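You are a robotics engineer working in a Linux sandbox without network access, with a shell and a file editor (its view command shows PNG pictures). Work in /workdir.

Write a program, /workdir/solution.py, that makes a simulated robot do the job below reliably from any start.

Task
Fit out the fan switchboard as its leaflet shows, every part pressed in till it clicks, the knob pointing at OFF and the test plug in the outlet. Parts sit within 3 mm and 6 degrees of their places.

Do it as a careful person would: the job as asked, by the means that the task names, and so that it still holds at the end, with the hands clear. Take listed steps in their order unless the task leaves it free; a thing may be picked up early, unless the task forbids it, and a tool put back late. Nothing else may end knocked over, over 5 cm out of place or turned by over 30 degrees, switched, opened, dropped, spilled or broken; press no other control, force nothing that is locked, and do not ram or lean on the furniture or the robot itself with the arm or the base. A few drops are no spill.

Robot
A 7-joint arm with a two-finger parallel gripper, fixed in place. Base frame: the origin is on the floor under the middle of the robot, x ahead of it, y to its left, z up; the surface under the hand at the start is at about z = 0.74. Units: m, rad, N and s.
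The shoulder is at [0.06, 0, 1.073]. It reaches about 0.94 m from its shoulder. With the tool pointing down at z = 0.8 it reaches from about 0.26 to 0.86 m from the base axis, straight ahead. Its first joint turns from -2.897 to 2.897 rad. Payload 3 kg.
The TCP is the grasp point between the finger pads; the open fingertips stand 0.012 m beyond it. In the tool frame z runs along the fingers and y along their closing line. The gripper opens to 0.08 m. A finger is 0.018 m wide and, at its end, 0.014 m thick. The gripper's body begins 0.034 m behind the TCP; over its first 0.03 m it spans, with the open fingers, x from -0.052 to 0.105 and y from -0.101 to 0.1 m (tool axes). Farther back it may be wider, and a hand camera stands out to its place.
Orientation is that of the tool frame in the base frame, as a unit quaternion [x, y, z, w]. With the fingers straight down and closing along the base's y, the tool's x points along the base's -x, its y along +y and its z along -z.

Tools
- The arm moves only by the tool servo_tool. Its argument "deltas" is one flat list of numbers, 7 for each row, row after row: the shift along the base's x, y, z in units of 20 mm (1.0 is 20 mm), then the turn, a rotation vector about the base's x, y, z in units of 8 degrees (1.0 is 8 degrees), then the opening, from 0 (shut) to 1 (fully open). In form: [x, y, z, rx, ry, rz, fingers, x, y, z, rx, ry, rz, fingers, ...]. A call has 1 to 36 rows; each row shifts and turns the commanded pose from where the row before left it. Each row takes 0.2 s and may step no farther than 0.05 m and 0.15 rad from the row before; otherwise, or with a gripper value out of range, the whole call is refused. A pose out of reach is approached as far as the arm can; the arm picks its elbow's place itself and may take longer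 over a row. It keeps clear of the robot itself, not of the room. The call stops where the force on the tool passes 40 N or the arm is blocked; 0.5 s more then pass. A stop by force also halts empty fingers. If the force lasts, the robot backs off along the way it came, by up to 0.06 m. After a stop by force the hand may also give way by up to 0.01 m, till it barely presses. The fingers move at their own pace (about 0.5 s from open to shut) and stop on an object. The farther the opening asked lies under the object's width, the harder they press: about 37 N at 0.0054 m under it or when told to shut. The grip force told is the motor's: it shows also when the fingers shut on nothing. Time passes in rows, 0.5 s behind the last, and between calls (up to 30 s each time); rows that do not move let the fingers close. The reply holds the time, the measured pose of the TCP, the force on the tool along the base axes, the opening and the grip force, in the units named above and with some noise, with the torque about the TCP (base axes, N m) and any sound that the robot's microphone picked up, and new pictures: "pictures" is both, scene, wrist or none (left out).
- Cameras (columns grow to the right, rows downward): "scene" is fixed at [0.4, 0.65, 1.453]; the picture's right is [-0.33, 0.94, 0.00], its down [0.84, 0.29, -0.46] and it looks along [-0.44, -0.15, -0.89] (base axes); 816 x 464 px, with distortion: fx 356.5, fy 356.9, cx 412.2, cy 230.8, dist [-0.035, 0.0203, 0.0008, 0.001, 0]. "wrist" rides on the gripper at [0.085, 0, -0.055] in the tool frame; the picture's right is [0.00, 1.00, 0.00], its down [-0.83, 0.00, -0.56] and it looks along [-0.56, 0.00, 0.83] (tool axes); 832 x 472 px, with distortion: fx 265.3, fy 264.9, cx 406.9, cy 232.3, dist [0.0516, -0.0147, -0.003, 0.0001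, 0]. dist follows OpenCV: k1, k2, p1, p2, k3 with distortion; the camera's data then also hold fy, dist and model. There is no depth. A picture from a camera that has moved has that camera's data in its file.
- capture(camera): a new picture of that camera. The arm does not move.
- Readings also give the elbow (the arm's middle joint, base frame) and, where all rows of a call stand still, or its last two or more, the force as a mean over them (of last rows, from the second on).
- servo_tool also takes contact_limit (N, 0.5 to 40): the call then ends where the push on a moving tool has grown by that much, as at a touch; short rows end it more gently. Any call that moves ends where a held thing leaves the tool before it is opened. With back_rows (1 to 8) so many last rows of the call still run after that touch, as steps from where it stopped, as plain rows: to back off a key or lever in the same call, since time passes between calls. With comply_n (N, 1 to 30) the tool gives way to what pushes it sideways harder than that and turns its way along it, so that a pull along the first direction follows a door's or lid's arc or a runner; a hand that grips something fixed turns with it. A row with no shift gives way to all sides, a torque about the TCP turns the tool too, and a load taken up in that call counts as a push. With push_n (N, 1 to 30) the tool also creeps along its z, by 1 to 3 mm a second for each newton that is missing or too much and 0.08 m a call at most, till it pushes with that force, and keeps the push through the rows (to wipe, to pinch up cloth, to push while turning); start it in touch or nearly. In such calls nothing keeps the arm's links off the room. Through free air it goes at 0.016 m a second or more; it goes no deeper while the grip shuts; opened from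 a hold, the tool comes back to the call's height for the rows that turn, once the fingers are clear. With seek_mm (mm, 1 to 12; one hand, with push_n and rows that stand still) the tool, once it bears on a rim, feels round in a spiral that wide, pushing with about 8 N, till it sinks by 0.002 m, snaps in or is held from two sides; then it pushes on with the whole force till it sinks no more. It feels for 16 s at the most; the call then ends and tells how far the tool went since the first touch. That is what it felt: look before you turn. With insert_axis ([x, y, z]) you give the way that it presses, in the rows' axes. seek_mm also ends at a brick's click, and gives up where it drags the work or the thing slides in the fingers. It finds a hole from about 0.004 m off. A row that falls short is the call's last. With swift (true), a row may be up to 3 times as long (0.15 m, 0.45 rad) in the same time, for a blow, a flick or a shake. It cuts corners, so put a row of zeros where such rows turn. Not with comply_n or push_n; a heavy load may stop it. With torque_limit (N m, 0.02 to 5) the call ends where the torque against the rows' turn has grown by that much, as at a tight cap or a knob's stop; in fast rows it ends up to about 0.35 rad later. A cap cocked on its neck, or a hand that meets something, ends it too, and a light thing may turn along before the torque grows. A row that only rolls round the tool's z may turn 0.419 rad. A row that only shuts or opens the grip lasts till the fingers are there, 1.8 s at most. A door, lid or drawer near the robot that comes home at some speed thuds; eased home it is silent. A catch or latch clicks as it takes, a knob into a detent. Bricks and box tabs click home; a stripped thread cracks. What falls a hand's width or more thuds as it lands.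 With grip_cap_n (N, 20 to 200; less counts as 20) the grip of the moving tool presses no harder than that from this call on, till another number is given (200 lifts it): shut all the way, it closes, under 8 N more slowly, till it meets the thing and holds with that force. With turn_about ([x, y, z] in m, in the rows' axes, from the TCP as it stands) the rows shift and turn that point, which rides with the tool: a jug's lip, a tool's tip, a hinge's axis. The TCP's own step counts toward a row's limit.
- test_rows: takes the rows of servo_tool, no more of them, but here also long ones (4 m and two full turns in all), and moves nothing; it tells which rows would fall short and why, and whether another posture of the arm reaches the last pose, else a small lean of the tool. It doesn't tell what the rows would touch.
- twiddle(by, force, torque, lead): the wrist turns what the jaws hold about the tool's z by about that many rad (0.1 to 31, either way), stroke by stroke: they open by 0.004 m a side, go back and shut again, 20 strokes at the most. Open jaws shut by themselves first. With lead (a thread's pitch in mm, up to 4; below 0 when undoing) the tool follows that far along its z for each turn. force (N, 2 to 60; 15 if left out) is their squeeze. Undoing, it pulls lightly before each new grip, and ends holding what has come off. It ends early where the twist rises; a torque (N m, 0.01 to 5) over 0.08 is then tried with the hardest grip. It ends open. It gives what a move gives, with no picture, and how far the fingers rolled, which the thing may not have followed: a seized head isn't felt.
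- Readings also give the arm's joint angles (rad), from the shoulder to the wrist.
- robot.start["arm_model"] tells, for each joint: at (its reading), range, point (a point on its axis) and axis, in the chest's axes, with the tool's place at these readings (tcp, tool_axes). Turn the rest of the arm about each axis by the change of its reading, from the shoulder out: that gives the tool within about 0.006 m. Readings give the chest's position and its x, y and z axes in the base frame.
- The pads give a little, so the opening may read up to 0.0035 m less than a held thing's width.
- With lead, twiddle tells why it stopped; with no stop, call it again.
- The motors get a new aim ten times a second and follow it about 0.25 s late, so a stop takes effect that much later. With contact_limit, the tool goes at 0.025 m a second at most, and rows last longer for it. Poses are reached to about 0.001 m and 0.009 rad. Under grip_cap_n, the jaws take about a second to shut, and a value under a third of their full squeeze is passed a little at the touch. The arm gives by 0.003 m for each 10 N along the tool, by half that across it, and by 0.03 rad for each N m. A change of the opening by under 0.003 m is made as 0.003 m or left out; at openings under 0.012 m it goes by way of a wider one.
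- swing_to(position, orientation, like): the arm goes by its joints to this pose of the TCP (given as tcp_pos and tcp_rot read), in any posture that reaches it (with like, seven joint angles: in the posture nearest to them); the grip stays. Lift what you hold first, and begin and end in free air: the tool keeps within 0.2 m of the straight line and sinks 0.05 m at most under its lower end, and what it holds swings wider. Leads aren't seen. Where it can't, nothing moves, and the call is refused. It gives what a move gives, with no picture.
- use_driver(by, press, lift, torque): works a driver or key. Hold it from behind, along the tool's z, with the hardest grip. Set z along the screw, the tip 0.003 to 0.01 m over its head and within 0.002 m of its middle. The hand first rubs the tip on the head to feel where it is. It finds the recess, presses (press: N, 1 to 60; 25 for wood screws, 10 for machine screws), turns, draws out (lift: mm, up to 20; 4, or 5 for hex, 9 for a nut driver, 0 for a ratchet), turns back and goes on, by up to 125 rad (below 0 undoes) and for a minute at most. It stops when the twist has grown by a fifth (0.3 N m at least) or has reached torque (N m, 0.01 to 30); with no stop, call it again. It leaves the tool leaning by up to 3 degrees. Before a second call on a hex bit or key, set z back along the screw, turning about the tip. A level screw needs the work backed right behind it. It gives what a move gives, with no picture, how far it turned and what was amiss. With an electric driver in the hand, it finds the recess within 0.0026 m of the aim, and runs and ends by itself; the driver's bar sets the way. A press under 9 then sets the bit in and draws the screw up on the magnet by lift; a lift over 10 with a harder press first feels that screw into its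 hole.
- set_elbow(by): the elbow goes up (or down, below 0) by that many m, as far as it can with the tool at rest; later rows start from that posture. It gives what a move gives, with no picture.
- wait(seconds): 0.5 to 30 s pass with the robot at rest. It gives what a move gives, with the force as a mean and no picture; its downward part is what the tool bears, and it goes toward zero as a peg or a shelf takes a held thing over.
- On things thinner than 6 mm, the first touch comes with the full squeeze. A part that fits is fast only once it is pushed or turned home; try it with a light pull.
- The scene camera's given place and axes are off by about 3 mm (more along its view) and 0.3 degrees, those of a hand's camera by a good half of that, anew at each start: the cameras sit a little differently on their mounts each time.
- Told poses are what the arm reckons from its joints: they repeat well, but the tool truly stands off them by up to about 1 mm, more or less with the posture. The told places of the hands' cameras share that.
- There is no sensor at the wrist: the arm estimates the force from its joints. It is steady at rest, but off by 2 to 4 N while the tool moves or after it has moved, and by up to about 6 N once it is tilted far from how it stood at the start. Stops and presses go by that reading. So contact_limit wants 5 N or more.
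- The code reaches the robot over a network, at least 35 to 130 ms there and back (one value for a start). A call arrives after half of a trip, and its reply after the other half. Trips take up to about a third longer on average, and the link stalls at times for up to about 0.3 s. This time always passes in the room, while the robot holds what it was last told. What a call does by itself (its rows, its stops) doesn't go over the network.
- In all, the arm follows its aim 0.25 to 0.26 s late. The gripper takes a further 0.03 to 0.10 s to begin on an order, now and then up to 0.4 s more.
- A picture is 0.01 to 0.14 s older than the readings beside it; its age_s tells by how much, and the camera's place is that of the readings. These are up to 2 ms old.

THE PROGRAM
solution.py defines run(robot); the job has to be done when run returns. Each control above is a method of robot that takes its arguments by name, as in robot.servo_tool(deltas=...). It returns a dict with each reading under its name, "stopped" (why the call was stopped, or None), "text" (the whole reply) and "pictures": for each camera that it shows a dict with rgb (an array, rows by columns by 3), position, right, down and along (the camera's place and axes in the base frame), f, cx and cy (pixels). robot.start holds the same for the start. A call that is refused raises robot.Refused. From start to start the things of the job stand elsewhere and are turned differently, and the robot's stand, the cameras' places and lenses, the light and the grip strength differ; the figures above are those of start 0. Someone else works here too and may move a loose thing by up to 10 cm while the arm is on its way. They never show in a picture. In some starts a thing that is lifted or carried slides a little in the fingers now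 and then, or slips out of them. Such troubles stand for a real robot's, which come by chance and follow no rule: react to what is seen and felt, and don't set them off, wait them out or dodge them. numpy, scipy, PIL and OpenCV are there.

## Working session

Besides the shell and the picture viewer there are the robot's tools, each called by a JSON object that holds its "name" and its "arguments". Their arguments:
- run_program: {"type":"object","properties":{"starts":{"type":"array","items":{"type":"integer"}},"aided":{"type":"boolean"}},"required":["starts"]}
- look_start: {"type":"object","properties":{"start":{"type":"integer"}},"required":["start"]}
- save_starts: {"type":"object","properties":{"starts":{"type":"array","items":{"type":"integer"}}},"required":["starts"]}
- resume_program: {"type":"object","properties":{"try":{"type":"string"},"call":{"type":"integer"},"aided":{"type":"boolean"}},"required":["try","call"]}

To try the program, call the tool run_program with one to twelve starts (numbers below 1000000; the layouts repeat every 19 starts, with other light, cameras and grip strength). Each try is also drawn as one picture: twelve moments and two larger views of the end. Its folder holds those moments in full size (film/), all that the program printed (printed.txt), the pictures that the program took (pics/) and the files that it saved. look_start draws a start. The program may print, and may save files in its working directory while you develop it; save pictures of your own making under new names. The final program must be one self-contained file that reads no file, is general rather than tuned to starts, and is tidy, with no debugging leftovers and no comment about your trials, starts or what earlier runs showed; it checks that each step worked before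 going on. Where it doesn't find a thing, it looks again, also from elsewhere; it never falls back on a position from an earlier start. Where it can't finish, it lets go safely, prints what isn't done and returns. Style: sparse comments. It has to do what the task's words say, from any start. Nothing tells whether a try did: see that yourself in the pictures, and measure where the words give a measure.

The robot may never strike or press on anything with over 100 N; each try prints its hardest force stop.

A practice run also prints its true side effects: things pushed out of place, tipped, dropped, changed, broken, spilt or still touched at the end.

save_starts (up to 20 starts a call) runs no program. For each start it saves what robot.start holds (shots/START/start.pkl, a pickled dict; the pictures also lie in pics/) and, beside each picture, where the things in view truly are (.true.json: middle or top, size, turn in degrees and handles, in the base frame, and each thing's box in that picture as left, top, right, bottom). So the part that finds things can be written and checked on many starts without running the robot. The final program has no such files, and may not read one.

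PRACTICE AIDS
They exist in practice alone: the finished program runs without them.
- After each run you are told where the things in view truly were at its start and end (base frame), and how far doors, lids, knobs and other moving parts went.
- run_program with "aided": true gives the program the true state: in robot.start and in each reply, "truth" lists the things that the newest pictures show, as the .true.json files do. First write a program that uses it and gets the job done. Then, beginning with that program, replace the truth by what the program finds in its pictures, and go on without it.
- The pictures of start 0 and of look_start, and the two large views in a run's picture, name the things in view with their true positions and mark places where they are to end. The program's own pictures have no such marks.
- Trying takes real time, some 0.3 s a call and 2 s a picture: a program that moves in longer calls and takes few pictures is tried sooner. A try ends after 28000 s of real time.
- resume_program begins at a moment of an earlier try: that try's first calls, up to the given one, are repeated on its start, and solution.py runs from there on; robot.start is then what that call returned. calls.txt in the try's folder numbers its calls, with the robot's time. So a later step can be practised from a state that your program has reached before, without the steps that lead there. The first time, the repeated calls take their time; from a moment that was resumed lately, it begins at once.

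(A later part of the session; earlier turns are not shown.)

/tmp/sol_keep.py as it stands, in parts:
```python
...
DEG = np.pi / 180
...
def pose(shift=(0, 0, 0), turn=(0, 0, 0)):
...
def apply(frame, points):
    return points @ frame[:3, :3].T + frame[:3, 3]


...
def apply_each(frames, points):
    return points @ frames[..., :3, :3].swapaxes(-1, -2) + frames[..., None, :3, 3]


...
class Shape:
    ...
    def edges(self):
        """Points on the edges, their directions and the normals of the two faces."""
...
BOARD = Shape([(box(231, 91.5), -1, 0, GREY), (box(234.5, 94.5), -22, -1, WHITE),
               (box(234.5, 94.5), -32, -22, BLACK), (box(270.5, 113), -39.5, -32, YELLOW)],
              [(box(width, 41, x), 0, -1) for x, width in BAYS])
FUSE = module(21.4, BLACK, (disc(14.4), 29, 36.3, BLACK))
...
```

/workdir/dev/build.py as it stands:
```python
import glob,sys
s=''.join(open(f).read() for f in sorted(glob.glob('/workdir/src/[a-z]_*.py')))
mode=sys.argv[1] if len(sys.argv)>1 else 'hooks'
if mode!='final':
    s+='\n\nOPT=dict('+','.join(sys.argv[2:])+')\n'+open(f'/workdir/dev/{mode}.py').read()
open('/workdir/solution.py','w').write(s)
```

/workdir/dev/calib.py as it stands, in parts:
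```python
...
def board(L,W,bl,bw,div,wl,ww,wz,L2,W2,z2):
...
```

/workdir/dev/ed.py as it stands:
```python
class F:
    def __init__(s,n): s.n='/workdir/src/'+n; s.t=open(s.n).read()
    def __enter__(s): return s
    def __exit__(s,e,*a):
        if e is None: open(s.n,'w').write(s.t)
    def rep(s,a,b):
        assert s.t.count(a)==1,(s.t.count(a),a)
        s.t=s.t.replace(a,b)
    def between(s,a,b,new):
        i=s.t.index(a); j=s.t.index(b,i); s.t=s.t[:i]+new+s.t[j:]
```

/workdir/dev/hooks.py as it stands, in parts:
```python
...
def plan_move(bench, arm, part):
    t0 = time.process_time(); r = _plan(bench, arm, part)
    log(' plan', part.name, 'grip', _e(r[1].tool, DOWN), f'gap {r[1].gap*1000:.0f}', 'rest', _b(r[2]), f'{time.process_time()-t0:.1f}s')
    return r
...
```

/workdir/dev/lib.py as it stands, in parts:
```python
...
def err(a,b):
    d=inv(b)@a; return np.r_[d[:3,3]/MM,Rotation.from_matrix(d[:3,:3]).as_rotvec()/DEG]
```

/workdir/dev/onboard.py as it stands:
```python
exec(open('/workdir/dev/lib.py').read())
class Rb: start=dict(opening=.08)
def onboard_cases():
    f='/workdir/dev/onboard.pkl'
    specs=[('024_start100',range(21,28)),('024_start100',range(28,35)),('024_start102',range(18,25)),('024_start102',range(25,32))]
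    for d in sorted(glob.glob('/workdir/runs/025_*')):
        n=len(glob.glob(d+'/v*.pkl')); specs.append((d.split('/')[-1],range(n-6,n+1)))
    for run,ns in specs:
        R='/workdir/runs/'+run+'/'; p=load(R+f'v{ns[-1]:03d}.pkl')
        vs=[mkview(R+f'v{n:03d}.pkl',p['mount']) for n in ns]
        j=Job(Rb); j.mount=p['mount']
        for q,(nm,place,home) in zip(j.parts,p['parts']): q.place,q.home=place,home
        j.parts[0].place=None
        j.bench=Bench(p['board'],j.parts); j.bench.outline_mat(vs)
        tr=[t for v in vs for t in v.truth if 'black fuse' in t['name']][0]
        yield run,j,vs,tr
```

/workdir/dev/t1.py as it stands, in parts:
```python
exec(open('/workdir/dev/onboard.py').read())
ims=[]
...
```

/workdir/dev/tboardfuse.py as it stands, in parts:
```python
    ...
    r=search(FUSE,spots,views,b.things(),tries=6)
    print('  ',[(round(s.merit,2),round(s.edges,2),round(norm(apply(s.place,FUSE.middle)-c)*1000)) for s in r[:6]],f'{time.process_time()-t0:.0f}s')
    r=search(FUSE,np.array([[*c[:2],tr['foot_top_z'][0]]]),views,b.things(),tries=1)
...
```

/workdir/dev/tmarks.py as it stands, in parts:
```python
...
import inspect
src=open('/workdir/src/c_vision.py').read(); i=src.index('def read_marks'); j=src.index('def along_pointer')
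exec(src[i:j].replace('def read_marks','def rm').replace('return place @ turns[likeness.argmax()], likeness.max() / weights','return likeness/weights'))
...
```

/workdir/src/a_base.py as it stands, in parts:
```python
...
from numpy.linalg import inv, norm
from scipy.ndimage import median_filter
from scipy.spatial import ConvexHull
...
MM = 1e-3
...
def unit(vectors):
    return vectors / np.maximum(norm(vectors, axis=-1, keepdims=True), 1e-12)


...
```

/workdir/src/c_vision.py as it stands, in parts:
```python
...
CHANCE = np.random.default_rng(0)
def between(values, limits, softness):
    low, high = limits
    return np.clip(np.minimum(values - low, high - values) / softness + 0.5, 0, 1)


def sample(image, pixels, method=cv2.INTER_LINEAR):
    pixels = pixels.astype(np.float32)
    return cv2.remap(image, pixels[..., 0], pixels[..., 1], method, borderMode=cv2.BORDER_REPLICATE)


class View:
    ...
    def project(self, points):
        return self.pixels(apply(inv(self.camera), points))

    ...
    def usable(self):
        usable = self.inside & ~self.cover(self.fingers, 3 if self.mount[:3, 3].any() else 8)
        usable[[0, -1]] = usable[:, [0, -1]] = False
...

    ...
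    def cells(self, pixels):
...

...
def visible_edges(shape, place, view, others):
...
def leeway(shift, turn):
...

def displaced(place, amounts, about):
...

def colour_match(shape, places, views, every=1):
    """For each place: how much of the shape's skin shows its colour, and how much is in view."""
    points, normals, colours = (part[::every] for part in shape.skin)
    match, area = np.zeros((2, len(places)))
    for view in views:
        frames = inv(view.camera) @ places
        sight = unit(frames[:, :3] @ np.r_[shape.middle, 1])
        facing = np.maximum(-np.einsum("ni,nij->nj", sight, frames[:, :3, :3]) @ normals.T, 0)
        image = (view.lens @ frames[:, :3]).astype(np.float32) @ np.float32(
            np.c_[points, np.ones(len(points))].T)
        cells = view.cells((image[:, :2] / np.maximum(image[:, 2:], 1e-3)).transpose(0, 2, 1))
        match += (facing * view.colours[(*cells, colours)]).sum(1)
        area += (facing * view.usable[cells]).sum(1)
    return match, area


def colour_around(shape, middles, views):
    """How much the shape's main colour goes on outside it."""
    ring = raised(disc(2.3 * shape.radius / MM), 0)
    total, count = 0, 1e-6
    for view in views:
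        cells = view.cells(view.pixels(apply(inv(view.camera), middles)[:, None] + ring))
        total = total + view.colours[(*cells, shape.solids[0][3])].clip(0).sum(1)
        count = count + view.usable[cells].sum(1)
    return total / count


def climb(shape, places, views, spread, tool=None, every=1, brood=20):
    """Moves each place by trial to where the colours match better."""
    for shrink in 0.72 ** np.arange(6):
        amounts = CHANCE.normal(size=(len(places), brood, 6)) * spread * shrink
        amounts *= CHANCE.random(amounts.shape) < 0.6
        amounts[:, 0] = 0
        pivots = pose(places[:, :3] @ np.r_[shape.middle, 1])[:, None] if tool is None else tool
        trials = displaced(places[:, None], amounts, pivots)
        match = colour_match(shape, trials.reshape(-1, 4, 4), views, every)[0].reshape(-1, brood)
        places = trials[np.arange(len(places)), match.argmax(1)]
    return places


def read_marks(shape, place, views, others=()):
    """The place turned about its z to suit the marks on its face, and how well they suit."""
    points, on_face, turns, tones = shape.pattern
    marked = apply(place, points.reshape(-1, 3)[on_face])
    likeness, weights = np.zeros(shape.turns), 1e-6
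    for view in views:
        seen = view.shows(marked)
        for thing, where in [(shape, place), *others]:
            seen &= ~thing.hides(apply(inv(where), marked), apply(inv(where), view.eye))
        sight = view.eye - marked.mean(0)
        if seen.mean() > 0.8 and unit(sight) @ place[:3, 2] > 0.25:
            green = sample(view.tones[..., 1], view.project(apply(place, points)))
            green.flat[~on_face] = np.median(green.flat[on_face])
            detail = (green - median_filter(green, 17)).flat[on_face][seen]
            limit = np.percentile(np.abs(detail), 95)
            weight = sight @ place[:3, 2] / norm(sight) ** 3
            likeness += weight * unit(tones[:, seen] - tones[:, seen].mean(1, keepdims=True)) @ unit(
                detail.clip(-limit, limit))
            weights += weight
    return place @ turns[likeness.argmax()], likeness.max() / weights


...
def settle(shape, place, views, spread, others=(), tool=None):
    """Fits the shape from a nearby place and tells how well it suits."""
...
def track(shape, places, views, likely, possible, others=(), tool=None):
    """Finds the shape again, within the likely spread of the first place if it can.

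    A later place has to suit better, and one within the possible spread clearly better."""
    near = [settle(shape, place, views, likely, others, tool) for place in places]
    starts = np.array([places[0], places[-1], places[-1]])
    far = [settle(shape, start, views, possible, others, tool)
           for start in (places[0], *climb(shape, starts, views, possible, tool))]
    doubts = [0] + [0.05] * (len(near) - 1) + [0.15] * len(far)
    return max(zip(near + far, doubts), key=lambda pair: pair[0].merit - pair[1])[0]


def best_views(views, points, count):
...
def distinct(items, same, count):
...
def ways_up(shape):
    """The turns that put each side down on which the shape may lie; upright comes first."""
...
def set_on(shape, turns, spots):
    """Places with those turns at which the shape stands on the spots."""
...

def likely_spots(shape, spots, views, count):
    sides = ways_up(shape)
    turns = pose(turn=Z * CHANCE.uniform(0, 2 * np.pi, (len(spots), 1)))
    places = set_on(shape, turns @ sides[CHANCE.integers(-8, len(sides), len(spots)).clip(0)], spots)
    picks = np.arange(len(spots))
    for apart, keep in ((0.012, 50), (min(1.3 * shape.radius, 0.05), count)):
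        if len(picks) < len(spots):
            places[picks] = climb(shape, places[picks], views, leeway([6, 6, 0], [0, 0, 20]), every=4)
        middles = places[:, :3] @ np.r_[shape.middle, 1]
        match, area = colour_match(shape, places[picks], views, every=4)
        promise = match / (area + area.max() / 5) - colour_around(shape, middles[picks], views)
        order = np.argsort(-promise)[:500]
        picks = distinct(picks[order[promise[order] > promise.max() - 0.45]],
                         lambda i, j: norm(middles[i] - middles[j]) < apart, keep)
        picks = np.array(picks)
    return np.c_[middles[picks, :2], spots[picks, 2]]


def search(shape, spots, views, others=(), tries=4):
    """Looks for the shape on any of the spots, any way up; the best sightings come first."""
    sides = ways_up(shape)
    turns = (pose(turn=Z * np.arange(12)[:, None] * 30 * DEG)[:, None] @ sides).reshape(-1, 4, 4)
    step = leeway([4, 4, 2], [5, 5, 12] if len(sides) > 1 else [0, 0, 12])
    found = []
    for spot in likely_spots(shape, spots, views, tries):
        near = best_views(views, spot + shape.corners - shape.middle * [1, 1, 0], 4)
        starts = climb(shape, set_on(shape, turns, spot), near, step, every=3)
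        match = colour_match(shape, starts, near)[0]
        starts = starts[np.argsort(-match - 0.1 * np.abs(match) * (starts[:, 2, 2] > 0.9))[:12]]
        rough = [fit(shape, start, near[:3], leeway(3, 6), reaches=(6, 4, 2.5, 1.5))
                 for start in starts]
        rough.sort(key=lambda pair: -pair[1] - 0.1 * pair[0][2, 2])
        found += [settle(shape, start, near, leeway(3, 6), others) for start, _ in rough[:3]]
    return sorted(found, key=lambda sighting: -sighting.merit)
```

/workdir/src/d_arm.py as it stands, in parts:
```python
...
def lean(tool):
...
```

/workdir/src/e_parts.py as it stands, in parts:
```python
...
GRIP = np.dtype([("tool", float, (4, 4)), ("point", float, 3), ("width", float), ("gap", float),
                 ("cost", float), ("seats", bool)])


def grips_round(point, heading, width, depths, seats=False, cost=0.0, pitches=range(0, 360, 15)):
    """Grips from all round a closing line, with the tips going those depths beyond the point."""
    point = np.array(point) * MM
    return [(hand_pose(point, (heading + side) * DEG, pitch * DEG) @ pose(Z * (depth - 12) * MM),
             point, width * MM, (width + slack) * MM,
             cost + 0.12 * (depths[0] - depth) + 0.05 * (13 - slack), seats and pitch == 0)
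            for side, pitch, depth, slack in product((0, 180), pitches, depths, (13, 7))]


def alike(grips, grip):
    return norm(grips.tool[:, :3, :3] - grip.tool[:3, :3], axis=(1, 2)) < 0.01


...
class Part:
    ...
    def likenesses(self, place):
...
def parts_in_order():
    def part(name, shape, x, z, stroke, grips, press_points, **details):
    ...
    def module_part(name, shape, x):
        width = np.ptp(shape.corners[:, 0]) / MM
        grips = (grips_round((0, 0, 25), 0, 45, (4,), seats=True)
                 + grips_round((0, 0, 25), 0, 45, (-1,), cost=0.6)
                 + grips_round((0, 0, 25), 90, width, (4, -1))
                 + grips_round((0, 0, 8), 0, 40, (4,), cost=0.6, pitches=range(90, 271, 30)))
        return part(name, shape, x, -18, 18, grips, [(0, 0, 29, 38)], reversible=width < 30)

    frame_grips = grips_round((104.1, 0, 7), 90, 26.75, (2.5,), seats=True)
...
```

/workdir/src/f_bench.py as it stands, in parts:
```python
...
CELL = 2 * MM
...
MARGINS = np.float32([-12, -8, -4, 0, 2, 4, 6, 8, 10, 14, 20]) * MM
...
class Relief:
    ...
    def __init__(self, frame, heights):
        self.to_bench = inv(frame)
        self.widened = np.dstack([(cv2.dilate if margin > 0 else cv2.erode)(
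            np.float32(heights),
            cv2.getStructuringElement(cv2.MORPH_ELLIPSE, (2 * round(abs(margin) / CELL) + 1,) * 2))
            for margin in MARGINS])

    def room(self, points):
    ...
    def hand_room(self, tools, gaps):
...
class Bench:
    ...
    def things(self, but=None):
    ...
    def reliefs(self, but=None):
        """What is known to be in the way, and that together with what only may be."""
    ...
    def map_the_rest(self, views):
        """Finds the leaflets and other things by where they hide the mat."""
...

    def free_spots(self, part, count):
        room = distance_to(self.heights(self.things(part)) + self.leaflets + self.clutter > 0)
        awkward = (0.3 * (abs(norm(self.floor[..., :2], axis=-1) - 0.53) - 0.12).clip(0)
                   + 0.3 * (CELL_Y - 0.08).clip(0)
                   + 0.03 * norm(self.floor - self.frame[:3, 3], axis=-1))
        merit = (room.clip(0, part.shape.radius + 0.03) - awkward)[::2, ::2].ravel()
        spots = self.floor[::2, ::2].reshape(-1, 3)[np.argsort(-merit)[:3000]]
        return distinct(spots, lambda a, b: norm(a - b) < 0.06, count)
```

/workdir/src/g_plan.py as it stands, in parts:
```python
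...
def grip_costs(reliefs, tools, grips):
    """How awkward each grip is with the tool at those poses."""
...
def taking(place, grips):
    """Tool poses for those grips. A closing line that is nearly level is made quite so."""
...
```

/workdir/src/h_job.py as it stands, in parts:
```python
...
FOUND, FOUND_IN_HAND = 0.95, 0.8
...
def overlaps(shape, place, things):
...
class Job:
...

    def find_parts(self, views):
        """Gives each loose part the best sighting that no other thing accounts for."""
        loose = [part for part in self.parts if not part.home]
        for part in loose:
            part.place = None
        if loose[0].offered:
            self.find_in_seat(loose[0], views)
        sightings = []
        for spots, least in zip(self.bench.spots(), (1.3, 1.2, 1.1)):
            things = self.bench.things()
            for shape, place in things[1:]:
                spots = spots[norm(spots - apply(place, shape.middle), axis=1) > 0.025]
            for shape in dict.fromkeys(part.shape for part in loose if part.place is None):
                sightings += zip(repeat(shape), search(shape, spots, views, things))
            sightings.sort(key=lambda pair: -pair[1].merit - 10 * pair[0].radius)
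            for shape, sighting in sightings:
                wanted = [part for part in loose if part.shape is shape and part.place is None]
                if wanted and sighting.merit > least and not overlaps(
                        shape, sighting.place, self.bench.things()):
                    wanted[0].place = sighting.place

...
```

View /workdir/v/a.png

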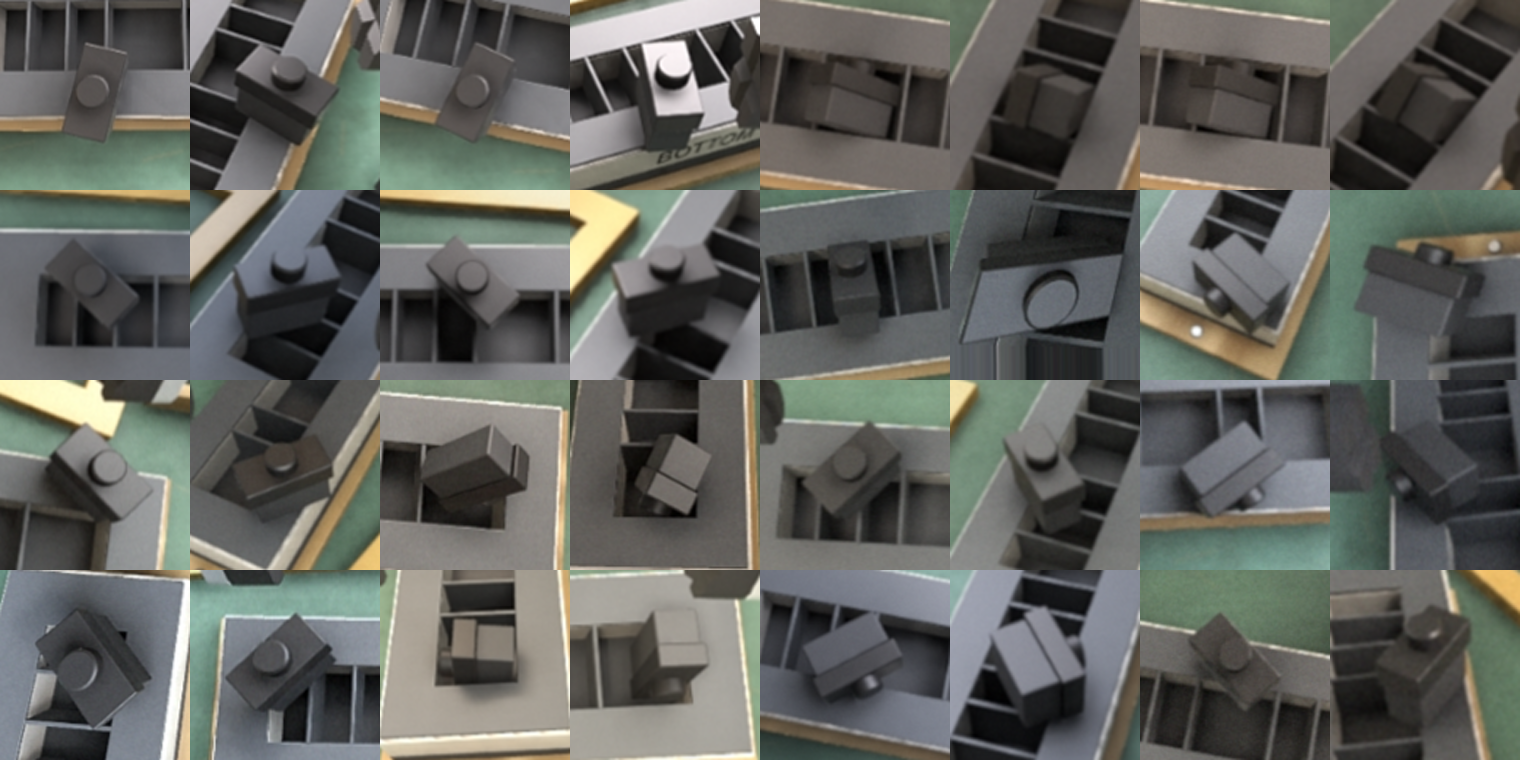

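```bash
cd /workdir && cat > dev/t2.py <<'EOF'
exec(open('/workdir/dev/onboard.py').read())
from scipy.ndimage import gaussian_filter
OPT=dict(sig=2.0,c=14,mask=1,N=30000,nv=4,keep=150,every=3); OPT.update(eval('dict('+','.join(sys.argv[1:])+')'))
def grain(view,things):
    g=cv2.GaussianBlur(view.tones.mean(2),(0,0),0.6)
    slope=cv2.Sobel(g,-1,1,0)+1j*cv2.Sobel(g,-1,0,1)
    f=slope**2/(np.abs(slope)**2+OPT['c']**2)*view.usable
    if OPT['mask']:
        known=np.zeros(f.shape,np.uint8)
        for shape,place in things:
            known[view.cells(view.project(apply(place,visible_edges(shape,place,view,())[0])))]=1
        f=f*(cv2.dilate(known,cv2.getStructuringElement(cv2.MORPH_ELLIPSE,(5,5)))==0)
    return gaussian_filter(f,OPT['sig']).astype(np.complex64)
def edge_match(shape,places,views,every=1):
    points,along,first,second=(np.float32(p[::every]) for p in shape.edges)
    match=0
    above=(apply_each(np.float32(places),points)[...,2]>LEVEL[0])
    for view in views:
        frames=inv(view.camera)@places
        sight=np.float32(np.einsum('ni,nij->nj',frames[:,:3]@np.r_[shape.middle,1],frames[:,:3,:3]))
        a,b=sight@first.T,sight@second.T
        rounded=((first*second).sum(1)>0.8)&(along[:,2]!=0)
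        seen=np.where(rounded,a*b<0,np.minimum(a,b)<0)&above
        P=np.float32(view.lens@frames[:,:3])
        im=P@np.float32(np.c_[points,np.ones(len(points))].T); d=P[:,:,:3]@along.T
        px=im[:,:2]/np.maximum(im[:,2:],1e-3); d=d[:,:2]-px*d[:,2:]; d=d[:,0]+1j*d[:,1]
        match=match-(seen*(view.G[view.cells(px.transpose(0,2,1))]*np.conj(d)/(d+1e-9)).real).sum(1)
    return match,
LEVEL=[0]
cm=colour_match
ok=0
for run,j,vs,tr in onboard_cases():
    c=np.array(tr['centre']); b=j.bench; t0=time.process_time(); LEVEL[0]=b.board[2,3]
    near=best_views(vs,apply(b.board,BOARD.corners),OPT['nv'])
    for v in near: v.G=grain(v,b.things()[:1])
    N=OPT['N']; sides=ways_up(FUSE)
    spots=apply(b.board,CHANCE.uniform(-1,1,(N,3))*[0.115,0.045,0])
    turns=pose(turn=Z*CHANCE.uniform(0,2*np.pi,(N,1)))@sides[CHANCE.integers(-2,6,N).clip(0)]
    places=set_on(FUSE,turns,spots)
    M=N//2
    sp=apply(b.board,CHANCE.uniform(-1,1,(M,3))*[0.008,0.008,0]+np.outer(CHANCE.integers(0,2,M),[0.068,0,0])-Z*0.021)
    places=np.vstack([places,set_on(FUSE,pose(turn=Rotation.random(M,CHANCE).as_rotvec()),sp)])
    m=np.concatenate([edge_match(FUSE,p,near,OPT['every'])[0] for p in np.array_split(places,20)])
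    top=places[np.argsort(-m)[:OPT['keep']]]
    mid=lambda P:P[...,:3,:]@np.r_[FUSE.middle,1]
    n0=(norm(mid(top)-c,axis=1)<0.008).sum()
    colour_match=edge_match
    top=climb(FUSE,top,near,leeway(3,8),every=2)
    colour_match=cm
    m=edge_match(FUSE,top,near)[0]; o=np.argsort(-m); top=top[o]
    top=distinct(top,lambda p,q:np.abs(apply(p,FUSE.corners).mean(0)-apply(q,FUSE.corners).mean(0)).max()<0.003 and p[:3,2]@q[:3,2]>0.95,6)
    r=[settle(FUSE,p,best_views(vs,apply(p,FUSE.corners),4),leeway(3,6),b.things()[:1]) for p in top]
    best=max(r,key=lambda s:s.merit); good=norm(mid(best.place)-c)<0.004 and abs(np.arccos(best.place[2,2])/DEG-tr['tilt'])<8; ok+=good
    print(run[4:],'OK' if good else '--',n0,f'm{m[o[0]]:.0f}',' '.join(f'{s.merit:.2f}/{s.edges:.2f}@{norm(mid(s.place)-c)*1000:.0f}' for s in r),f'{time.process_time()-t0:.0f}s',flush=True)
print(ok)
EOF
OMP_NUM_THREADS=1 python3 dev/t2.py
```

```text
start100 OK 30 m269 1.38/0.65@2 0.97/0.34@7 1.10/0.38@6 1.09/0.40@2 1.00/0.30@13 0.93/0.26@8 3s
start100 OK 31 m277 1.43/0.69@3 0.95/0.39@9 1.02/0.31@7 1.18/0.39@9 1.08/0.33@7 1.09/0.34@5 3s
start102 OK 30 m144 1.44/0.65@2 1.09/0.36@13 1.07/0.29@11 0.97/0.27@19 1.45/0.64@2 1.07/0.31@11 2s
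start102 OK 93 m180 1.44/0.62@2 1.34/0.52@1 1.17/0.41@5 1.04/0.29@11 1.05/0.37@2 0.96/0.27@11 2s
start104 OK 33 m276 1.30/0.56@2 0.84/0.17@25 0.98/0.31@3 0.70/0.23@36 1.16/0.42@3 0.58/0.18@34 2s
start105 OK 40 m296 1.23/0.59@1 0.37/0.30@72 0.92/0.33@4 0.33/0.24@69 0.80/0.25@6 0.31/0.23@69 2s
start106 OK 103 m246 1.41/0.62@1 1.14/0.35@4 1.22/0.42@3 1.12/0.35@3 1.30/0.38@8 1.08/0.28@6 2s
start107 OK 25 m280 1.02/0.55@1 0.73/0.35@16 0.64/0.26@11 1.03/0.57@1 0.82/0.39@2 0.73/0.39@19 2s
start108 OK 35 m259 1.30/0.56@2 0.79/0.30@8 0.85/0.28@4 -0.17/0.14@76 -0.06/0.15@81 1.02/0.26@9 2s
start109 OK 39 m216 1.30/0.67@3 1.30/0.67@3 1.31/0.67@3 1.31/0.67@3 1.02/0.38@4 1.03/0.38@9 2s
start110 OK 38 m248 1.33/0.59@1 1.32/0.58@1 -0.06/0.22@36 0.16/0.13@147 1.09/0.32@7 1.32/0.58@1 2s
start111 OK 4 m231 1.09/0.56@2 -0.15/0.18@80 -0.09/0.26@83 -0.15/0.19@80 -0.12/0.23@85 0.07/0.17@93 2s
start112 OK 30 m214 1.44/0.72@1 -0.18/0.18@59 0.05/0.28@44 1.09/0.39@4 1.03/0.33@5 -0.04/0.25@94 2s
start113 -- 8 m159 0.02/0.11@101 0.00/0.12@95 -0.15/0.16@88 -0.01/0.17@51 -0.03/0.16@45 -0.13/0.14@79 2s
start114 OK 7 m162 -0.40/0.11@68 -0.34/0.09@61 1.18/0.61@2 0.84/0.28@9 -0.23/0.13@62 0.78/0.31@12 2s
start115 OK 36 m262 1.34/0.55@1 1.13/0.34@5 1.02/0.38@3 0.96/0.27@3 0.86/0.31@8 1.00/0.27@7 2s
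15
```

```bash
cd /workdir && cat > dev/t2.py <<'EOF'
exec(open('/workdir/dev/onboard.py').read())
OPT=dict(sig=2.0,c=14,mask=1,N=40000,nv=4,keep=150,every=3,lam=0.5,above=1,rep=2); OPT.update(eval('dict('+','.join(sys.argv[1:])+')'))
def grain(view,things):
    g=cv2.GaussianBlur(view.tones.mean(2),(0,0),0.6)
    slope=cv2.Sobel(g,-1,1,0)+1j*cv2.Sobel(g,-1,0,1)
    f=slope**2/(np.abs(slope)**2+OPT['c']**2)*view.usable
    if OPT['mask']:
        known=np.zeros(f.shape,np.uint8)
        for shape,place in things:
            known[view.cells(view.project(apply(place,visible_edges(shape,place,view,())[0])))]=1
        f=f*(cv2.dilate(known,cv2.getStructuringElement(cv2.MORPH_ELLIPSE,(5,5)))==0)
    from scipy.ndimage import gaussian_filter
    return gaussian_filter(f,OPT['sig']).astype(np.complex64)
cm=colour_match
def edge_match(shape,places,views,every=1):
    points,along,first,second=(np.float32(p[::every]) for p in shape.edges)
    match=0
    above=(apply_each(np.float32(places),points)[...,2]>LEVEL[0]) if OPT['above'] else True
    for view in views:
        frames=inv(view.camera)@places
        sight=np.float32(np.einsum('ni,nij->nj',frames[:,:3]@np.r_[shape.middle,1],frames[:,:3,:3]))
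        a,b=sight@first.T,sight@second.T
        seen=(np.minimum(a,b)<0)&above&((a*b<0)|((first*second).sum(1)<0.8))
        P=np.float32(view.lens@frames[:,:3])
        im=P@np.float32(np.c_[points,np.ones(len(points))].T); d=P[:,:,:3]@along.T
        px=im[:,:2]/np.maximum(im[:,2:],1e-3); d=d[:,:2]-px*d[:,2:]; d=d[:,0]+1j*d[:,1]
        match=match-(seen*(view.G[view.cells(px.transpose(0,2,1))]*np.conj(d)/(d+1e-9)).real).sum(1)
    if OPT['lam']: match=match+OPT['lam']*cm(shape,places,views,every)[0]
    return match,
LEVEL=[0]
ok=0; line=[]
for run,j,vs,tr in onboard_cases():
  for rep in range(OPT['rep']):
    c=np.array(tr['centre']); b=j.bench; t0=time.process_time(); LEVEL[0]=b.board[2,3]
    near=best_views(vs,apply(b.board,BOARD.corners),OPT['nv'])
    for v in near: v.G=grain(v,b.things()[:1])
    N=OPT['N']; sides=ways_up(FUSE)
    spots=apply(b.board,CHANCE.uniform(-1,1,(N,3))*[0.115,0.045,0])
    turns=pose(turn=Z*CHANCE.uniform(0,2*np.pi,(N,1)))@sides[CHANCE.integers(-2,6,N).clip(0)]
    places=set_on(FUSE,turns,spots)
    places=np.vstack([places[:N//2],set_on(FUSE,pose(turn=Rotation.random(N,CHANCE).as_rotvec()),spots-Z*CHANCE.uniform(-0.01,0.04,(N,1)).clip(0,0.021))])
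    m=np.concatenate([edge_match(FUSE,p,near,OPT['every'])[0] for p in np.array_split(places,20)])
    top=places[np.argsort(-m)[:OPT['keep']]]
    mid=lambda P:P[...,:3,:]@np.r_[FUSE.middle,1]
    n0=(norm(mid(top)-c,axis=1)<0.008).sum()
    colour_match=edge_match
    top=climb(FUSE,top,near,leeway(3,10),every=2)
    colour_match=cm
    m=edge_match(FUSE,top,near)[0]; o=np.argsort(-m); top=top[o]
    top=distinct(top,lambda p,q:norm(mid(p)-mid(q))<0.003 and p[:3,2]@q[:3,2]>0.95,10)
    r=[settle(FUSE,p,best_views(vs,apply(p,FUSE.corners),4),leeway(3,6),b.things()[:1]) for p in top]
    best=max(r,key=lambda s:s.merit); good=norm(mid(best.place)-c)<0.004 and abs(np.arccos(best.place[2,2])/DEG-tr['tilt'])<8; ok+=good
    line.append(f"{run[-3:]}{'' if good else 'X'}:{n0}/{best.edges:.2f}")
print(sys.argv[1:],ok,' '.join(line),f'{time.process_time()-t0:.1f}s')
EOF
export OMP_NUM_THREADS=1; (python3 dev/t2.py; python3 dev/t2.py mask=0 ) & (python3 dev/t2.py above=0; python3 dev/t2.py lam=0.2 nv=5); wait
```

```text
['above=0'] 24 100:20/0.65 100:24/0.65 100:23/0.70 100:30/0.70 102X:3/0.41 102:6/0.64 102:21/0.63 102:27/0.62 104:27/0.57 104X:24/0.41 105:15/0.59 105:27/0.59 106:19/0.62 106:25/0.63 107:25/0.56 107:27/0.57 108:20/0.60 108X:14/0.38 109:17/0.68 109:23/0.68 110:13/0.58 110:16/0.58 111X:1/0.36 111X:0/0.34 112:12/0.72 112:9/0.72 113X:2/0.30 113X:6/0.29 114X:8/0.39 114:3/0.61 115:27/0.55 115:27/0.55 3.2s
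[] 27 100:28/0.67 100:29/0.65 100:25/0.69 100:31/0.70 102X:3/0.24 102:2/0.64 102:16/0.64 102:16/0.64 104:38/0.56 104:36/0.56 105:24/0.58 105:35/0.58 106:26/0.62 106:31/0.62 107:26/0.55 107:26/0.57 108:26/0.61 108:22/0.55 109:23/0.68 109:23/0.68 110:23/0.58 110:33/0.59 111X:2/0.43 111X:0/0.44 112:18/0.72 112:12/0.72 113X:1/0.30 113X:3/0.31 114:10/0.61 114:8/0.61 115:34/0.56 115:32/0.56 3.2s
['mask=0'] 24 100:17/0.66 100:20/0.65 100:17/0.70 100:23/0.70 102X:0/0.31 102X:0/0.38 102:10/0.64 102:12/0.63 104:27/0.56 104:31/0.56 105:15/0.59 105:20/0.59 106:18/0.63 106:22/0.61 107:12/0.55 107X:17/0.32 108:24/0.60 108:20/0.55 109X:14/0.74 109:20/0.68 110:15/0.59 110:22/0.58 111X:0/0.39 111X:0/0.41 112:10/0.72 112:8/0.72 113X:0/0.48 113X:3/0.40 114:9/0.61 114:6/0.61 115:15/0.56 115:17/0.56 3.4s
['lam=0.2', 'nv=5'] 30 100:30/0.66 100:30/0.66 100:29/0.70 100:35/0.70 102:10/0.64 102:6/0.65 102:15/0.63 102:12/0.62 104:34/0.56 104:33/0.56 105:22/0.58 105:31/0.59 106:20/0.63 106:22/0.61 107:29/0.57 107:29/0.56 108:42/0.60 108:35/0.60 109:10/0.68 109:12/0.67 110:27/0.58 110:32/0.58 111:5/0.58 111X:8/0.44 112:28/0.72 112:20/0.72 113X:1/0.32 113:4/0.56 114:13/0.62 114:11/0.62 115:38/0.56 115:40/0.55 3.9s
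```

```bash
cd /workdir && export OMP_NUM_THREADS=1; (python3 dev/t2.py lam=0 nv=5; python3 dev/t2.py lam=0.2 nv=7 ) & (python3 dev/t2.py lam=0.2 nv=5 above=0; python3 dev/t2.py lam=0.2 nv=5 sig=1.5 c=10); wait
```

```text
['lam=0', 'nv=5'] 28 100:21/0.65 100:21/0.65 100:25/0.70 100:26/0.70 102X:4/0.34 102:5/0.64 102:6/0.63 102:5/0.57 104:21/0.56 104:22/0.56 105:17/0.58 105:22/0.58 106:1/0.63 106:8/0.61 107:27/0.56 107:27/0.55 108:38/0.61 108:32/0.61 109:7/0.51 109:7/0.68 110:13/0.58 110:17/0.58 111:2/0.56 111X:2/0.23 112:22/0.72 112:18/0.72 113X:0/0.17 113X:1/0.11 114:10/0.62 114:6/0.62 115:31/0.55 115:25/0.55 3.7s
['lam=0.2', 'nv=5', 'above=0'] 26 100:27/0.65 100:20/0.66 100:27/0.70 100:31/0.70 102:14/0.64 102:9/0.65 102:20/0.62 102:24/0.62 104:23/0.56 104X:25/0.43 105:17/0.59 105:23/0.58 106:14/0.63 106:19/0.62 107:30/0.55 107:27/0.55 108:30/0.61 108:24/0.55 109:11/0.68 109X:14/0.48 110:16/0.59 110:21/0.58 111:4/0.57 111X:5/0.53 112:20/0.72 112:16/0.72 113X:2/0.26 113X:9/0.38 114:9/0.61 114X:8/0.48 115:34/0.56 115:34/0.56 4.6s
['lam=0.2', 'nv=7'] 30 100:35/0.65 100:37/0.66 100:24/0.69 100:26/0.70 102:12/0.65 102:11/0.64 102:11/0.63 102:10/0.64 104:36/0.56 104:40/0.57 105:26/0.59 105:36/0.58 106:25/0.64 106:28/0.63 107:29/0.56 107:35/0.56 108:36/0.57 108:30/0.60 109:11/0.67 109:11/0.68 110:41/0.59 110:39/0.59 111:2/0.57 111X:2/0.30 112:34/0.72 112:25/0.72 113X:3/0.30 113:6/0.65 114:12/0.61 114:16/0.62 115:38/0.56 115:40/0.56 5.9s
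['lam=0.2', 'nv=5', 'sig=1.5', 'c=10'] 30 100:27/0.66 100:27/0.66 100:27/0.70 100:32/0.70 102:8/0.64 102:5/0.65 102:12/0.63 102:11/0.62 104:32/0.56 104:31/0.57 105:20/0.59 105:29/0.58 106:18/0.63 106:20/0.60 107:28/0.55 107:29/0.55 108:39/0.59 108:34/0.60 109:10/0.67 109:11/0.67 110:24/0.58 110:29/0.59 111:5/0.52 111X:8/0.44 112:27/0.72 112:21/0.72 113X:1/0.31 113:4/0.64 114:12/0.62 114:9/0.61 115:37/0.55 115:34/0.56 6.6s
```

```bash
cd /workdir && cp -r src /workdir/dev/src_024 && cat > /tmp/e.py <<'EOF'
exec(open('/workdir/dev/ed.py').read())
with F('a_base.py') as f:
    f.rep("from scipy.ndimage import median_filter","from scipy.ndimage import gaussian_filter, median_filter")
with F('c_vision.py') as f:
    f.between("def colour_match(","def colour_around(",'''def seen_at(shape, places, points, view):
    """For each place: the line of sight in the shape's frame, and the pixels of its points."""
    frames = (inv(view.camera) @ places)[:, :3]
    sight = np.einsum("ni,nij->nj", unit(frames @ np.r_[shape.middle, 1]), frames[..., :3])
    image = np.float32(view.lens @ frames) @ np.float32(np.c_[points, np.ones(len(points))].T)
    return sight, (image[:, :2] / np.maximum(image[:, 2:], 1e-3)).transpose(0, 2, 1)


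def colour_match(shape, places, views, every=1):
    """For each place: how much of the shape's skin shows its colour, and how much is in view."""
    points, normals, colours = (part[::every] for part in shape.skin)
    match, area = np.zeros((2, len(places)))
    for view in views:
        sight, pixels = seen_at(shape, places, points, view)
        facing, cells = np.maximum(-sight @ normals.T, 0), view.cells(pixels)
        match += (facing * view.colours[(*cells, colours)]).sum(1)
        area += (facing * view.usable[cells]).sum(1)
    return match, area


def by_colour(shape, views, every=1):
    return lambda places: colour_match(shape, places, views, every)[0]


def strange_edges(view, shape, place):
    """The edges that are not the shape's, as complex numbers that have twice their angle."""
    grey = cv2.GaussianBlur(view.tones.mean(2), (0, 0), 0.6)
    along = 1j * cv2.Sobel(grey, -1, 1, 0) - cv2.Sobel(grey, -1, 0, 1)
    known = np.zeros(grey.shape, np.uint8)
    known[view.cells(view.project(apply(place, visible_edges(shape, place, view, ())[0])))] = 1
    strange = view.usable & ~cv2.dilate(known, round_brush(2)).view(bool)
    return gaussian_filter(strange * along ** 2 / (np.abs(along) ** 2 + 200), 2)


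def by_edges(shape, views, assembly, board):
    """A measure of how well the shape's edges above the board suit those that are not the board's."""
    points, along, first, second = shape.edges[:, ::3]
    sharp = (first * second).sum(1) < 0.8
    pictures = [strange_edges(view, assembly, board) for view in views]

    def measure(places):
        match = 0.2 * by_colour(shape, views, 3)(places)
        above = apply_each(places, points)[..., 2] > board[2, 3]
        for view, picture in zip(views, pictures):
            sight, pixels = seen_at(shape, places, points, view)
            one, other = sight @ first.T < 0, sight @ second.T < 0
            way = (seen_at(shape, places, points + along * MM, view)[1] - pixels) @ [1, 1j]
            suits = (picture[view.cells(pixels)] * way.conj() / (way + 1e-9)).real
            match += (suits * (above & np.where(sharp, one | other, one ^ other))).sum(1)
        return match
    return measure


''')
    f.between("def climb(","def read_marks(",'''def climb(shape, places, measure, spread, tool=None, brood=20):
    """Moves each place by trial to where the measure is higher."""
    for shrink in 0.72 ** np.arange(6):
        amounts = CHANCE.normal(size=(len(places), brood, 6)) * spread * shrink
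        amounts *= CHANCE.random(amounts.shape) < 0.6
        amounts[:, 0] = 0
        pivots = pose(places[:, :3] @ np.r_[shape.middle, 1])[:, None] if tool is None else tool
        trials = displaced(places[:, None], amounts, pivots)
        best = measure(trials.reshape(-1, 4, 4)).reshape(-1, brood).argmax(1)
        places = trials[np.arange(len(places)), best]
    return places


''')
    f.rep("*climb(shape, starts, views, possible, tool))]","*climb(shape, starts, by_colour(shape, views), possible, tool))]")
    f.rep('''def likely_spots(shape, spots, views, count):
    sides = ways_up(shape)
    turns = pose(turn=Z * CHANCE.uniform(0, 2 * np.pi, (len(spots), 1)))
    places = set_on(shape, turns @ sides[CHANCE.integers(-8, len(sides), len(spots)).clip(0)], spots)
''','''def strewn(shape, spots):
    sides = ways_up(shape)
    turns = pose(turn=Z * CHANCE.uniform(0, 2 * np.pi, (len(spots), 1)))
    return set_on(shape, turns @ sides[CHANCE.integers(-8, len(sides), len(spots)).clip(0)], spots)


def likely_spots(shape, spots, views, count):
    places = strewn(shape, spots)
''')
    f.rep('''            places[picks] = climb(shape, places[picks], views, leeway([6, 6, 0], [0, 0, 20]), every=4)
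''','''            places[picks] = climb(shape, places[picks], by_colour(shape, views, 4),
                                  leeway([6, 6, 0], [0, 0, 20]))
''')
    f.rep("starts = climb(shape, set_on(shape, turns, spot), near, step, every=3)","starts = climb(shape, set_on(shape, turns, spot), by_colour(shape, near, 3), step)")
    f.rep('''def sample(image''','''def round_brush(radius):
    return cv2.getStructuringElement(cv2.MORPH_ELLIPSE, (2 * radius + 1,) * 2)


def sample(image''')
    f.t+='''

def search_board(shape, spots, views, assembly, board):
    """Looks for the shape by its edges on the dark board, where it may also lie aslant or sunk."""
    measure = by_edges(shape, best_views(views, apply(board, BOARD.corners), 5), assembly, board)
    spots = CHANCE.choice(spots, 40000)
    aslant = pose(turn=Rotation.from_quat(CHANCE.normal(size=(len(spots), 4))).as_rotvec())
    sunk = spots - Z * CHANCE.uniform(-10, 40, (len(spots), 1)).clip(0, 21) * MM
    places = np.vstack([strewn(shape, spots), set_on(shape, aslant, sunk)])
    match = np.concatenate([measure(some) for some in np.split(places, 40)])
    places = climb(shape, places[np.argsort(-match)[:150]], measure, leeway(3, 10))
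    places = distinct(places[np.argsort(-measure(places))],
                      lambda a, b: norm(a[:3, 2:] * [0.01, 1] - b[:3, 2:] * [0.01, 1]) < 4 * MM, 10)
    return [settle(shape, place, best_views(views, apply(place, shape.corners), 4), leeway(3, 6),
                   [(assembly, board)]) for place in places]
'''
with F('f_bench.py') as f:
    f.rep('''            np.float32(heights),
            cv2.getStructuringElement(cv2.MORPH_ELLIPSE, (2 * round(abs(margin) / CELL) + 1,) * 2))
            for margin in MARGINS])''','''            np.float32(heights), round_brush(round(abs(margin) / CELL))) for margin in MARGINS])''')
    f.rep('''    def free_spots(''','''    def spots_on_board(self):
        heights = self.heights(self.things()[:1])
        return (self.floor + Z * heights[..., None])[heights > 0.03]

    def free_spots(''')
with F('e_parts.py') as f:
    f.rep('''                 + grips_round((0, 0, 8), 0, 40''','''                 + grips_round((0, 0, 23), 90, width, (-8,), cost=1, pitches=ON_END)
                 + grips_round((0, 0, 8), 0, 40''')
    f.rep('''def grips_round(''','''def grips_round(''')
    f.rep('''("cost", float), ("seats", bool)])
''','''("cost", float), ("seats", bool)])
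ON_END = (*range(45, 136, 15), *range(225, 316, 15))
''')
with F('h_job.py') as f:
    f.rep('''    def find_parts(self''','''    def find_on_board(self, part, views):
        others = [(other.shape, other.place) for other in self.parts if other.home]
        sightings = [sighting for sighting in search_board(
            part.shape, self.bench.spots_on_board(), views, *self.bench.things()[0])
            if sighting.merit > FOUND and sighting.edges > 0.5
            and not overlaps(part.shape, sighting.place, others)]
        if sightings:
            part.place = max(sightings, key=lambda sighting: sighting.merit).place

    def find_parts(self''')
    f.rep('''        sightings = []
        for spots, least''','''        if loose[0].place is None and self.surveys > 1:
            self.find_on_board(loose[0], views)
        sightings = []
        for spots, least''')
EOF
python3 /tmp/e.py && cat > dev/t3.py <<'EOF'
exec(open('/workdir/dev/onboard.py').read())
class FakeArm:
    def reaches(s,*a): return True
for k,(run,j,vs,tr) in enumerate(onboard_cases()):
    if k%2!=int(sys.argv[1]): continue
    c=np.array(tr['centre']); q=j.parts[0]; t0=time.process_time()
    j.find_on_board(q,vs); t=time.process_time()-t0
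    if q.place is None: print(run,'none',f'{t:.0f}s'); continue
    j.bench.map_the_rest(vs)
    try: pl,g,rest=plan_move(j.bench,FakeArm(),q); s=f"grip {g.point*1000} w{g.width*1000:.0f} cost{g.cost:.1f} lean {lean(taking(pl,g))/DEG:.0f} rest {rest is not None}"
    except Trouble as e: s=str(e)
    print(run,f"off {norm(apply(q.place,FUSE.middle)-c)*1000:.0f} tilt {np.arccos(q.place[2,2])/DEG:.0f}/{tr['tilt']}",f'{t:.0f}s',s,flush=True)
EOF
export OMP_NUM_THREADS=1; python3 dev/t3.py 0 & python3 dev/t3.py 1; wait
```

```text
024_start100 off 2 tilt 0/0 7s grip [ 0.  0. 25.] w45 cost0.0 lean 0 rest False
024_start100 off 3 tilt 0/0 6s grip [ 0.  0. 25.] w45 cost0.0 lean 0 rest False
024_start102 off 2 tilt 88/89 7s the hand finds no way to take the fuse
024_start102 off 2 tilt 89/89 6s the hand finds no way to take the fuse
025_start104 off 2 tilt 0/0 6s grip [ 0.  0. 25.] w45 cost0.0 lean 0 rest False
025_start105 off 1 tilt 2/0 6s grip [ 0.  0. 25.] w45 cost0.0 lean 2 rest False
025_start106 off 1 tilt 40/40 6s grip [ 0.  0. 25.] w21 cost0.0 lean 10 rest True
025_start107 off 1 tilt 86/87 6s grip [ 0.  0. 25.] w45 cost0.6 lean 41 rest True
025_start108 off 1 tilt 1/0 6s grip [ 0.  0. 25.] w45 cost0.0 lean 1 rest False
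025_start109 off 3 tilt 119/120 7s the hand finds no way to take the fuse
025_start110 off 1 tilt 0/0 7s grip [ 0.  0. 25.] w45 cost0.0 lean 0 rest False
025_start112 off 1 tilt 0/0 7s grip [ 0.  0. 25.] w45 cost0.0 lean 0 rest False
025_start111 off 2 tilt 87/87 7s grip [ 0.  0. 25.] w45 cost0.6 lean 42 rest True
025_start114 off 2 tilt 86/87 7s grip [ 0.  0. 25.] w45 cost0.6 lean 26 rest True
025_start113 none 7s
025_start115 off 1 tilt 1/0 7s grip [ 0.  0. 25.] w45 cost0.0 lean 1 rest False
```

```bash
cd /workdir && cat > dev/t4.py <<'EOF'
exec(open('/workdir/dev/onboard.py').read())
for k,(run,j,vs,tr) in enumerate(onboard_cases()):
    if k not in (2,9): continue
    q=j.parts[0]; j.find_on_board(q,vs); b=j.bench; b.map_the_rest(vs)
    if q.place is None: continue
    print(run,err(q.place,b.board)); print((inv(b.board)@q.place)[:3,:3])
    rel=b.reliefs(but=q); g=q.grips
    for pl in q.likenesses(q.place)[:1]:
        T=taking(pl,g); c=grip_costs(rel,T,g); room=rel[0].hand_room(T,g.gap); lr=rel[1].hand_room(T,g.gap)
        ok=(lean(T)<63*DEG)&(np.abs(T[:,2,1])<0.5)
        for i in np.argsort(-(room-1*~ok))[:8]: print('  ',g.point[i]*1000,f'w{g.width[i]*1000:.0f} room {room[i]*1000:.1f} {lr[i]*1000:.1f} lean {lean(T[i])/DEG:.0f} slope {T[i,2,1]:.2f} cost {c[i]:.1f}',ok[i])
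        print(' finite',np.isfinite(c).sum())
EOF
OMP_NUM_THREADS=1 python3 dev/t4.py
```

```text
024_start102 [ -5.73 -17.56   0.16 -43.04  94.85  94.62]
[[-0.61 -0.79  0.06]
 [ 0.06  0.03  1.  ]
 [-0.79  0.61  0.03]]
   [ 0.  0. 25.] w45 room -24.1 -24.1 lean 38 slope 0.61 cost inf False
   [ 0.  0. 25.] w45 room -24.1 -24.1 lean 38 slope -0.61 cost inf False
   [ 0.  0. 25.] w45 room -24.8 -24.8 lean 38 slope -0.61 cost inf False
   [ 0.  0. 25.] w45 room -24.8 -24.8 lean 38 slope 0.61 cost inf False
   [ 0.  0. 25.] w45 room -27.7 -27.7 lean 39 slope -0.61 cost inf False
   [ 0.  0. 25.] w45 room -27.7 -27.7 lean 39 slope -0.61 cost inf False
   [ 0.  0. 25.] w45 room -27.7 -27.7 lean 39 slope 0.61 cost inf False
   [ 0.  0. 25.] w45 room -27.7 -27.7 lean 39 slope 0.61 cost inf False
 finite 0
```

```bash
cd /workdir && cat > /tmp/e.py <<'EOF'
exec(open('/workdir/dev/ed.py').read())
with F('e_parts.py') as f:
    f.rep('''                 + grips_round((0, 0, 23), 90, width, (-8,), cost=1, pitches=ON_END)
''','')
    f.rep('''ON_END = (*range(45, 136, 15), *range(225, 316, 15))
''','')
    f.rep('''def alike(''','''def grips_by_corners(size):
    """Shallow grips on any end or corner of a block, for when little of it stands out."""
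    grips = []
    for across, angle in product((X, -X, Y, -Y, Z, -Z), np.arange(0, 360, 15) * DEG):
        along = Rotation.from_rotvec(across * angle).apply(np.roll(across, 1))
        point = (Z * size / 2 - np.clip(30 * along, 7 - size / 2, size / 2 - 7)) * MM
        tool = pose(point - 8 * MM * along)
        tool[:3, :3] = np.c_[np.cross(across, along), across, along]
        width = abs(across @ size) * MM
        grips.append((tool, point, width, width + 14 * MM, 2.0, False))
    return grips


def alike(''')
    f.rep('''cost=0.6, pitches=range(90, 271, 30)))
''','''cost=0.6, pitches=range(90, 271, 30))
                 + grips_by_corners(np.array([width - 1, 43, 30.5])))
''')
EOF
python3 /tmp/e.py; export OMP_NUM_THREADS=1; python3 dev/t3.py 0 & python3 dev/t3.py 1; wait
```

```text
024_start100 off 2 tilt 0/0 5s grip [ 0.  0. 25.] w45 cost0.0 lean 0 rest False
024_start100 off 3 tilt 0/0 5s grip [ 0.  0. 25.] w45 cost0.0 lean 0 rest False
024_start102 off 2 tilt 88/89 5s grip [  3.2  -14.5   15.25] w30 cost2.0 lean 7 rest True
024_start102 off 2 tilt 89/89 5s grip [  3.2  -14.5   15.25] w30 cost2.0 lean 8 rest True
025_start104 off 2 tilt 0/0 5s grip [ 0.  0. 25.] w45 cost0.0 lean 0 rest False
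025_start105 off 1 tilt 2/0 5s grip [ 0.  0. 25.] w45 cost0.0 lean 2 rest False
025_start106 off 1 tilt 40/40 5s grip [ 0.  0. 25.] w21 cost0.0 lean 10 rest True
025_start107 off 1 tilt 86/87 5s grip [ 0.  0. 25.] w45 cost0.6 lean 41 rest True
025_start108 off 1 tilt 1/0 5s grip [ 0.  0. 25.] w45 cost0.0 lean 1 rest False
025_start109 off 3 tilt 119/120 5s grip [ 0.  14.5  7. ] w20 cost2.0 lean 29 rest True
025_start110 off 1 tilt 0/0 5s grip [ 0.  0. 25.] w45 cost0.0 lean 0 rest False
025_start112 off 1 tilt 0/0 5s grip [ 0.  0. 25.] w45 cost0.0 lean 0 rest False
025_start111 off 2 tilt 87/87 5s grip [ 0.  0. 25.] w45 cost0.6 lean 42 rest True
025_start114 off 2 tilt 86/87 5s grip [ 0.  0. 25.] w45 cost0.6 lean 26 rest True
025_start113 none 5s
025_start115 off 1 tilt 1/0 5s grip [ 0.  0. 25.] w45 cost0.0 lean 1 rest False
```

```bash
cd /workdir && python3 dev/build.py hooks ONBOARD=6 UPTO=6 STEPS=20
```

```text
(no output)
```

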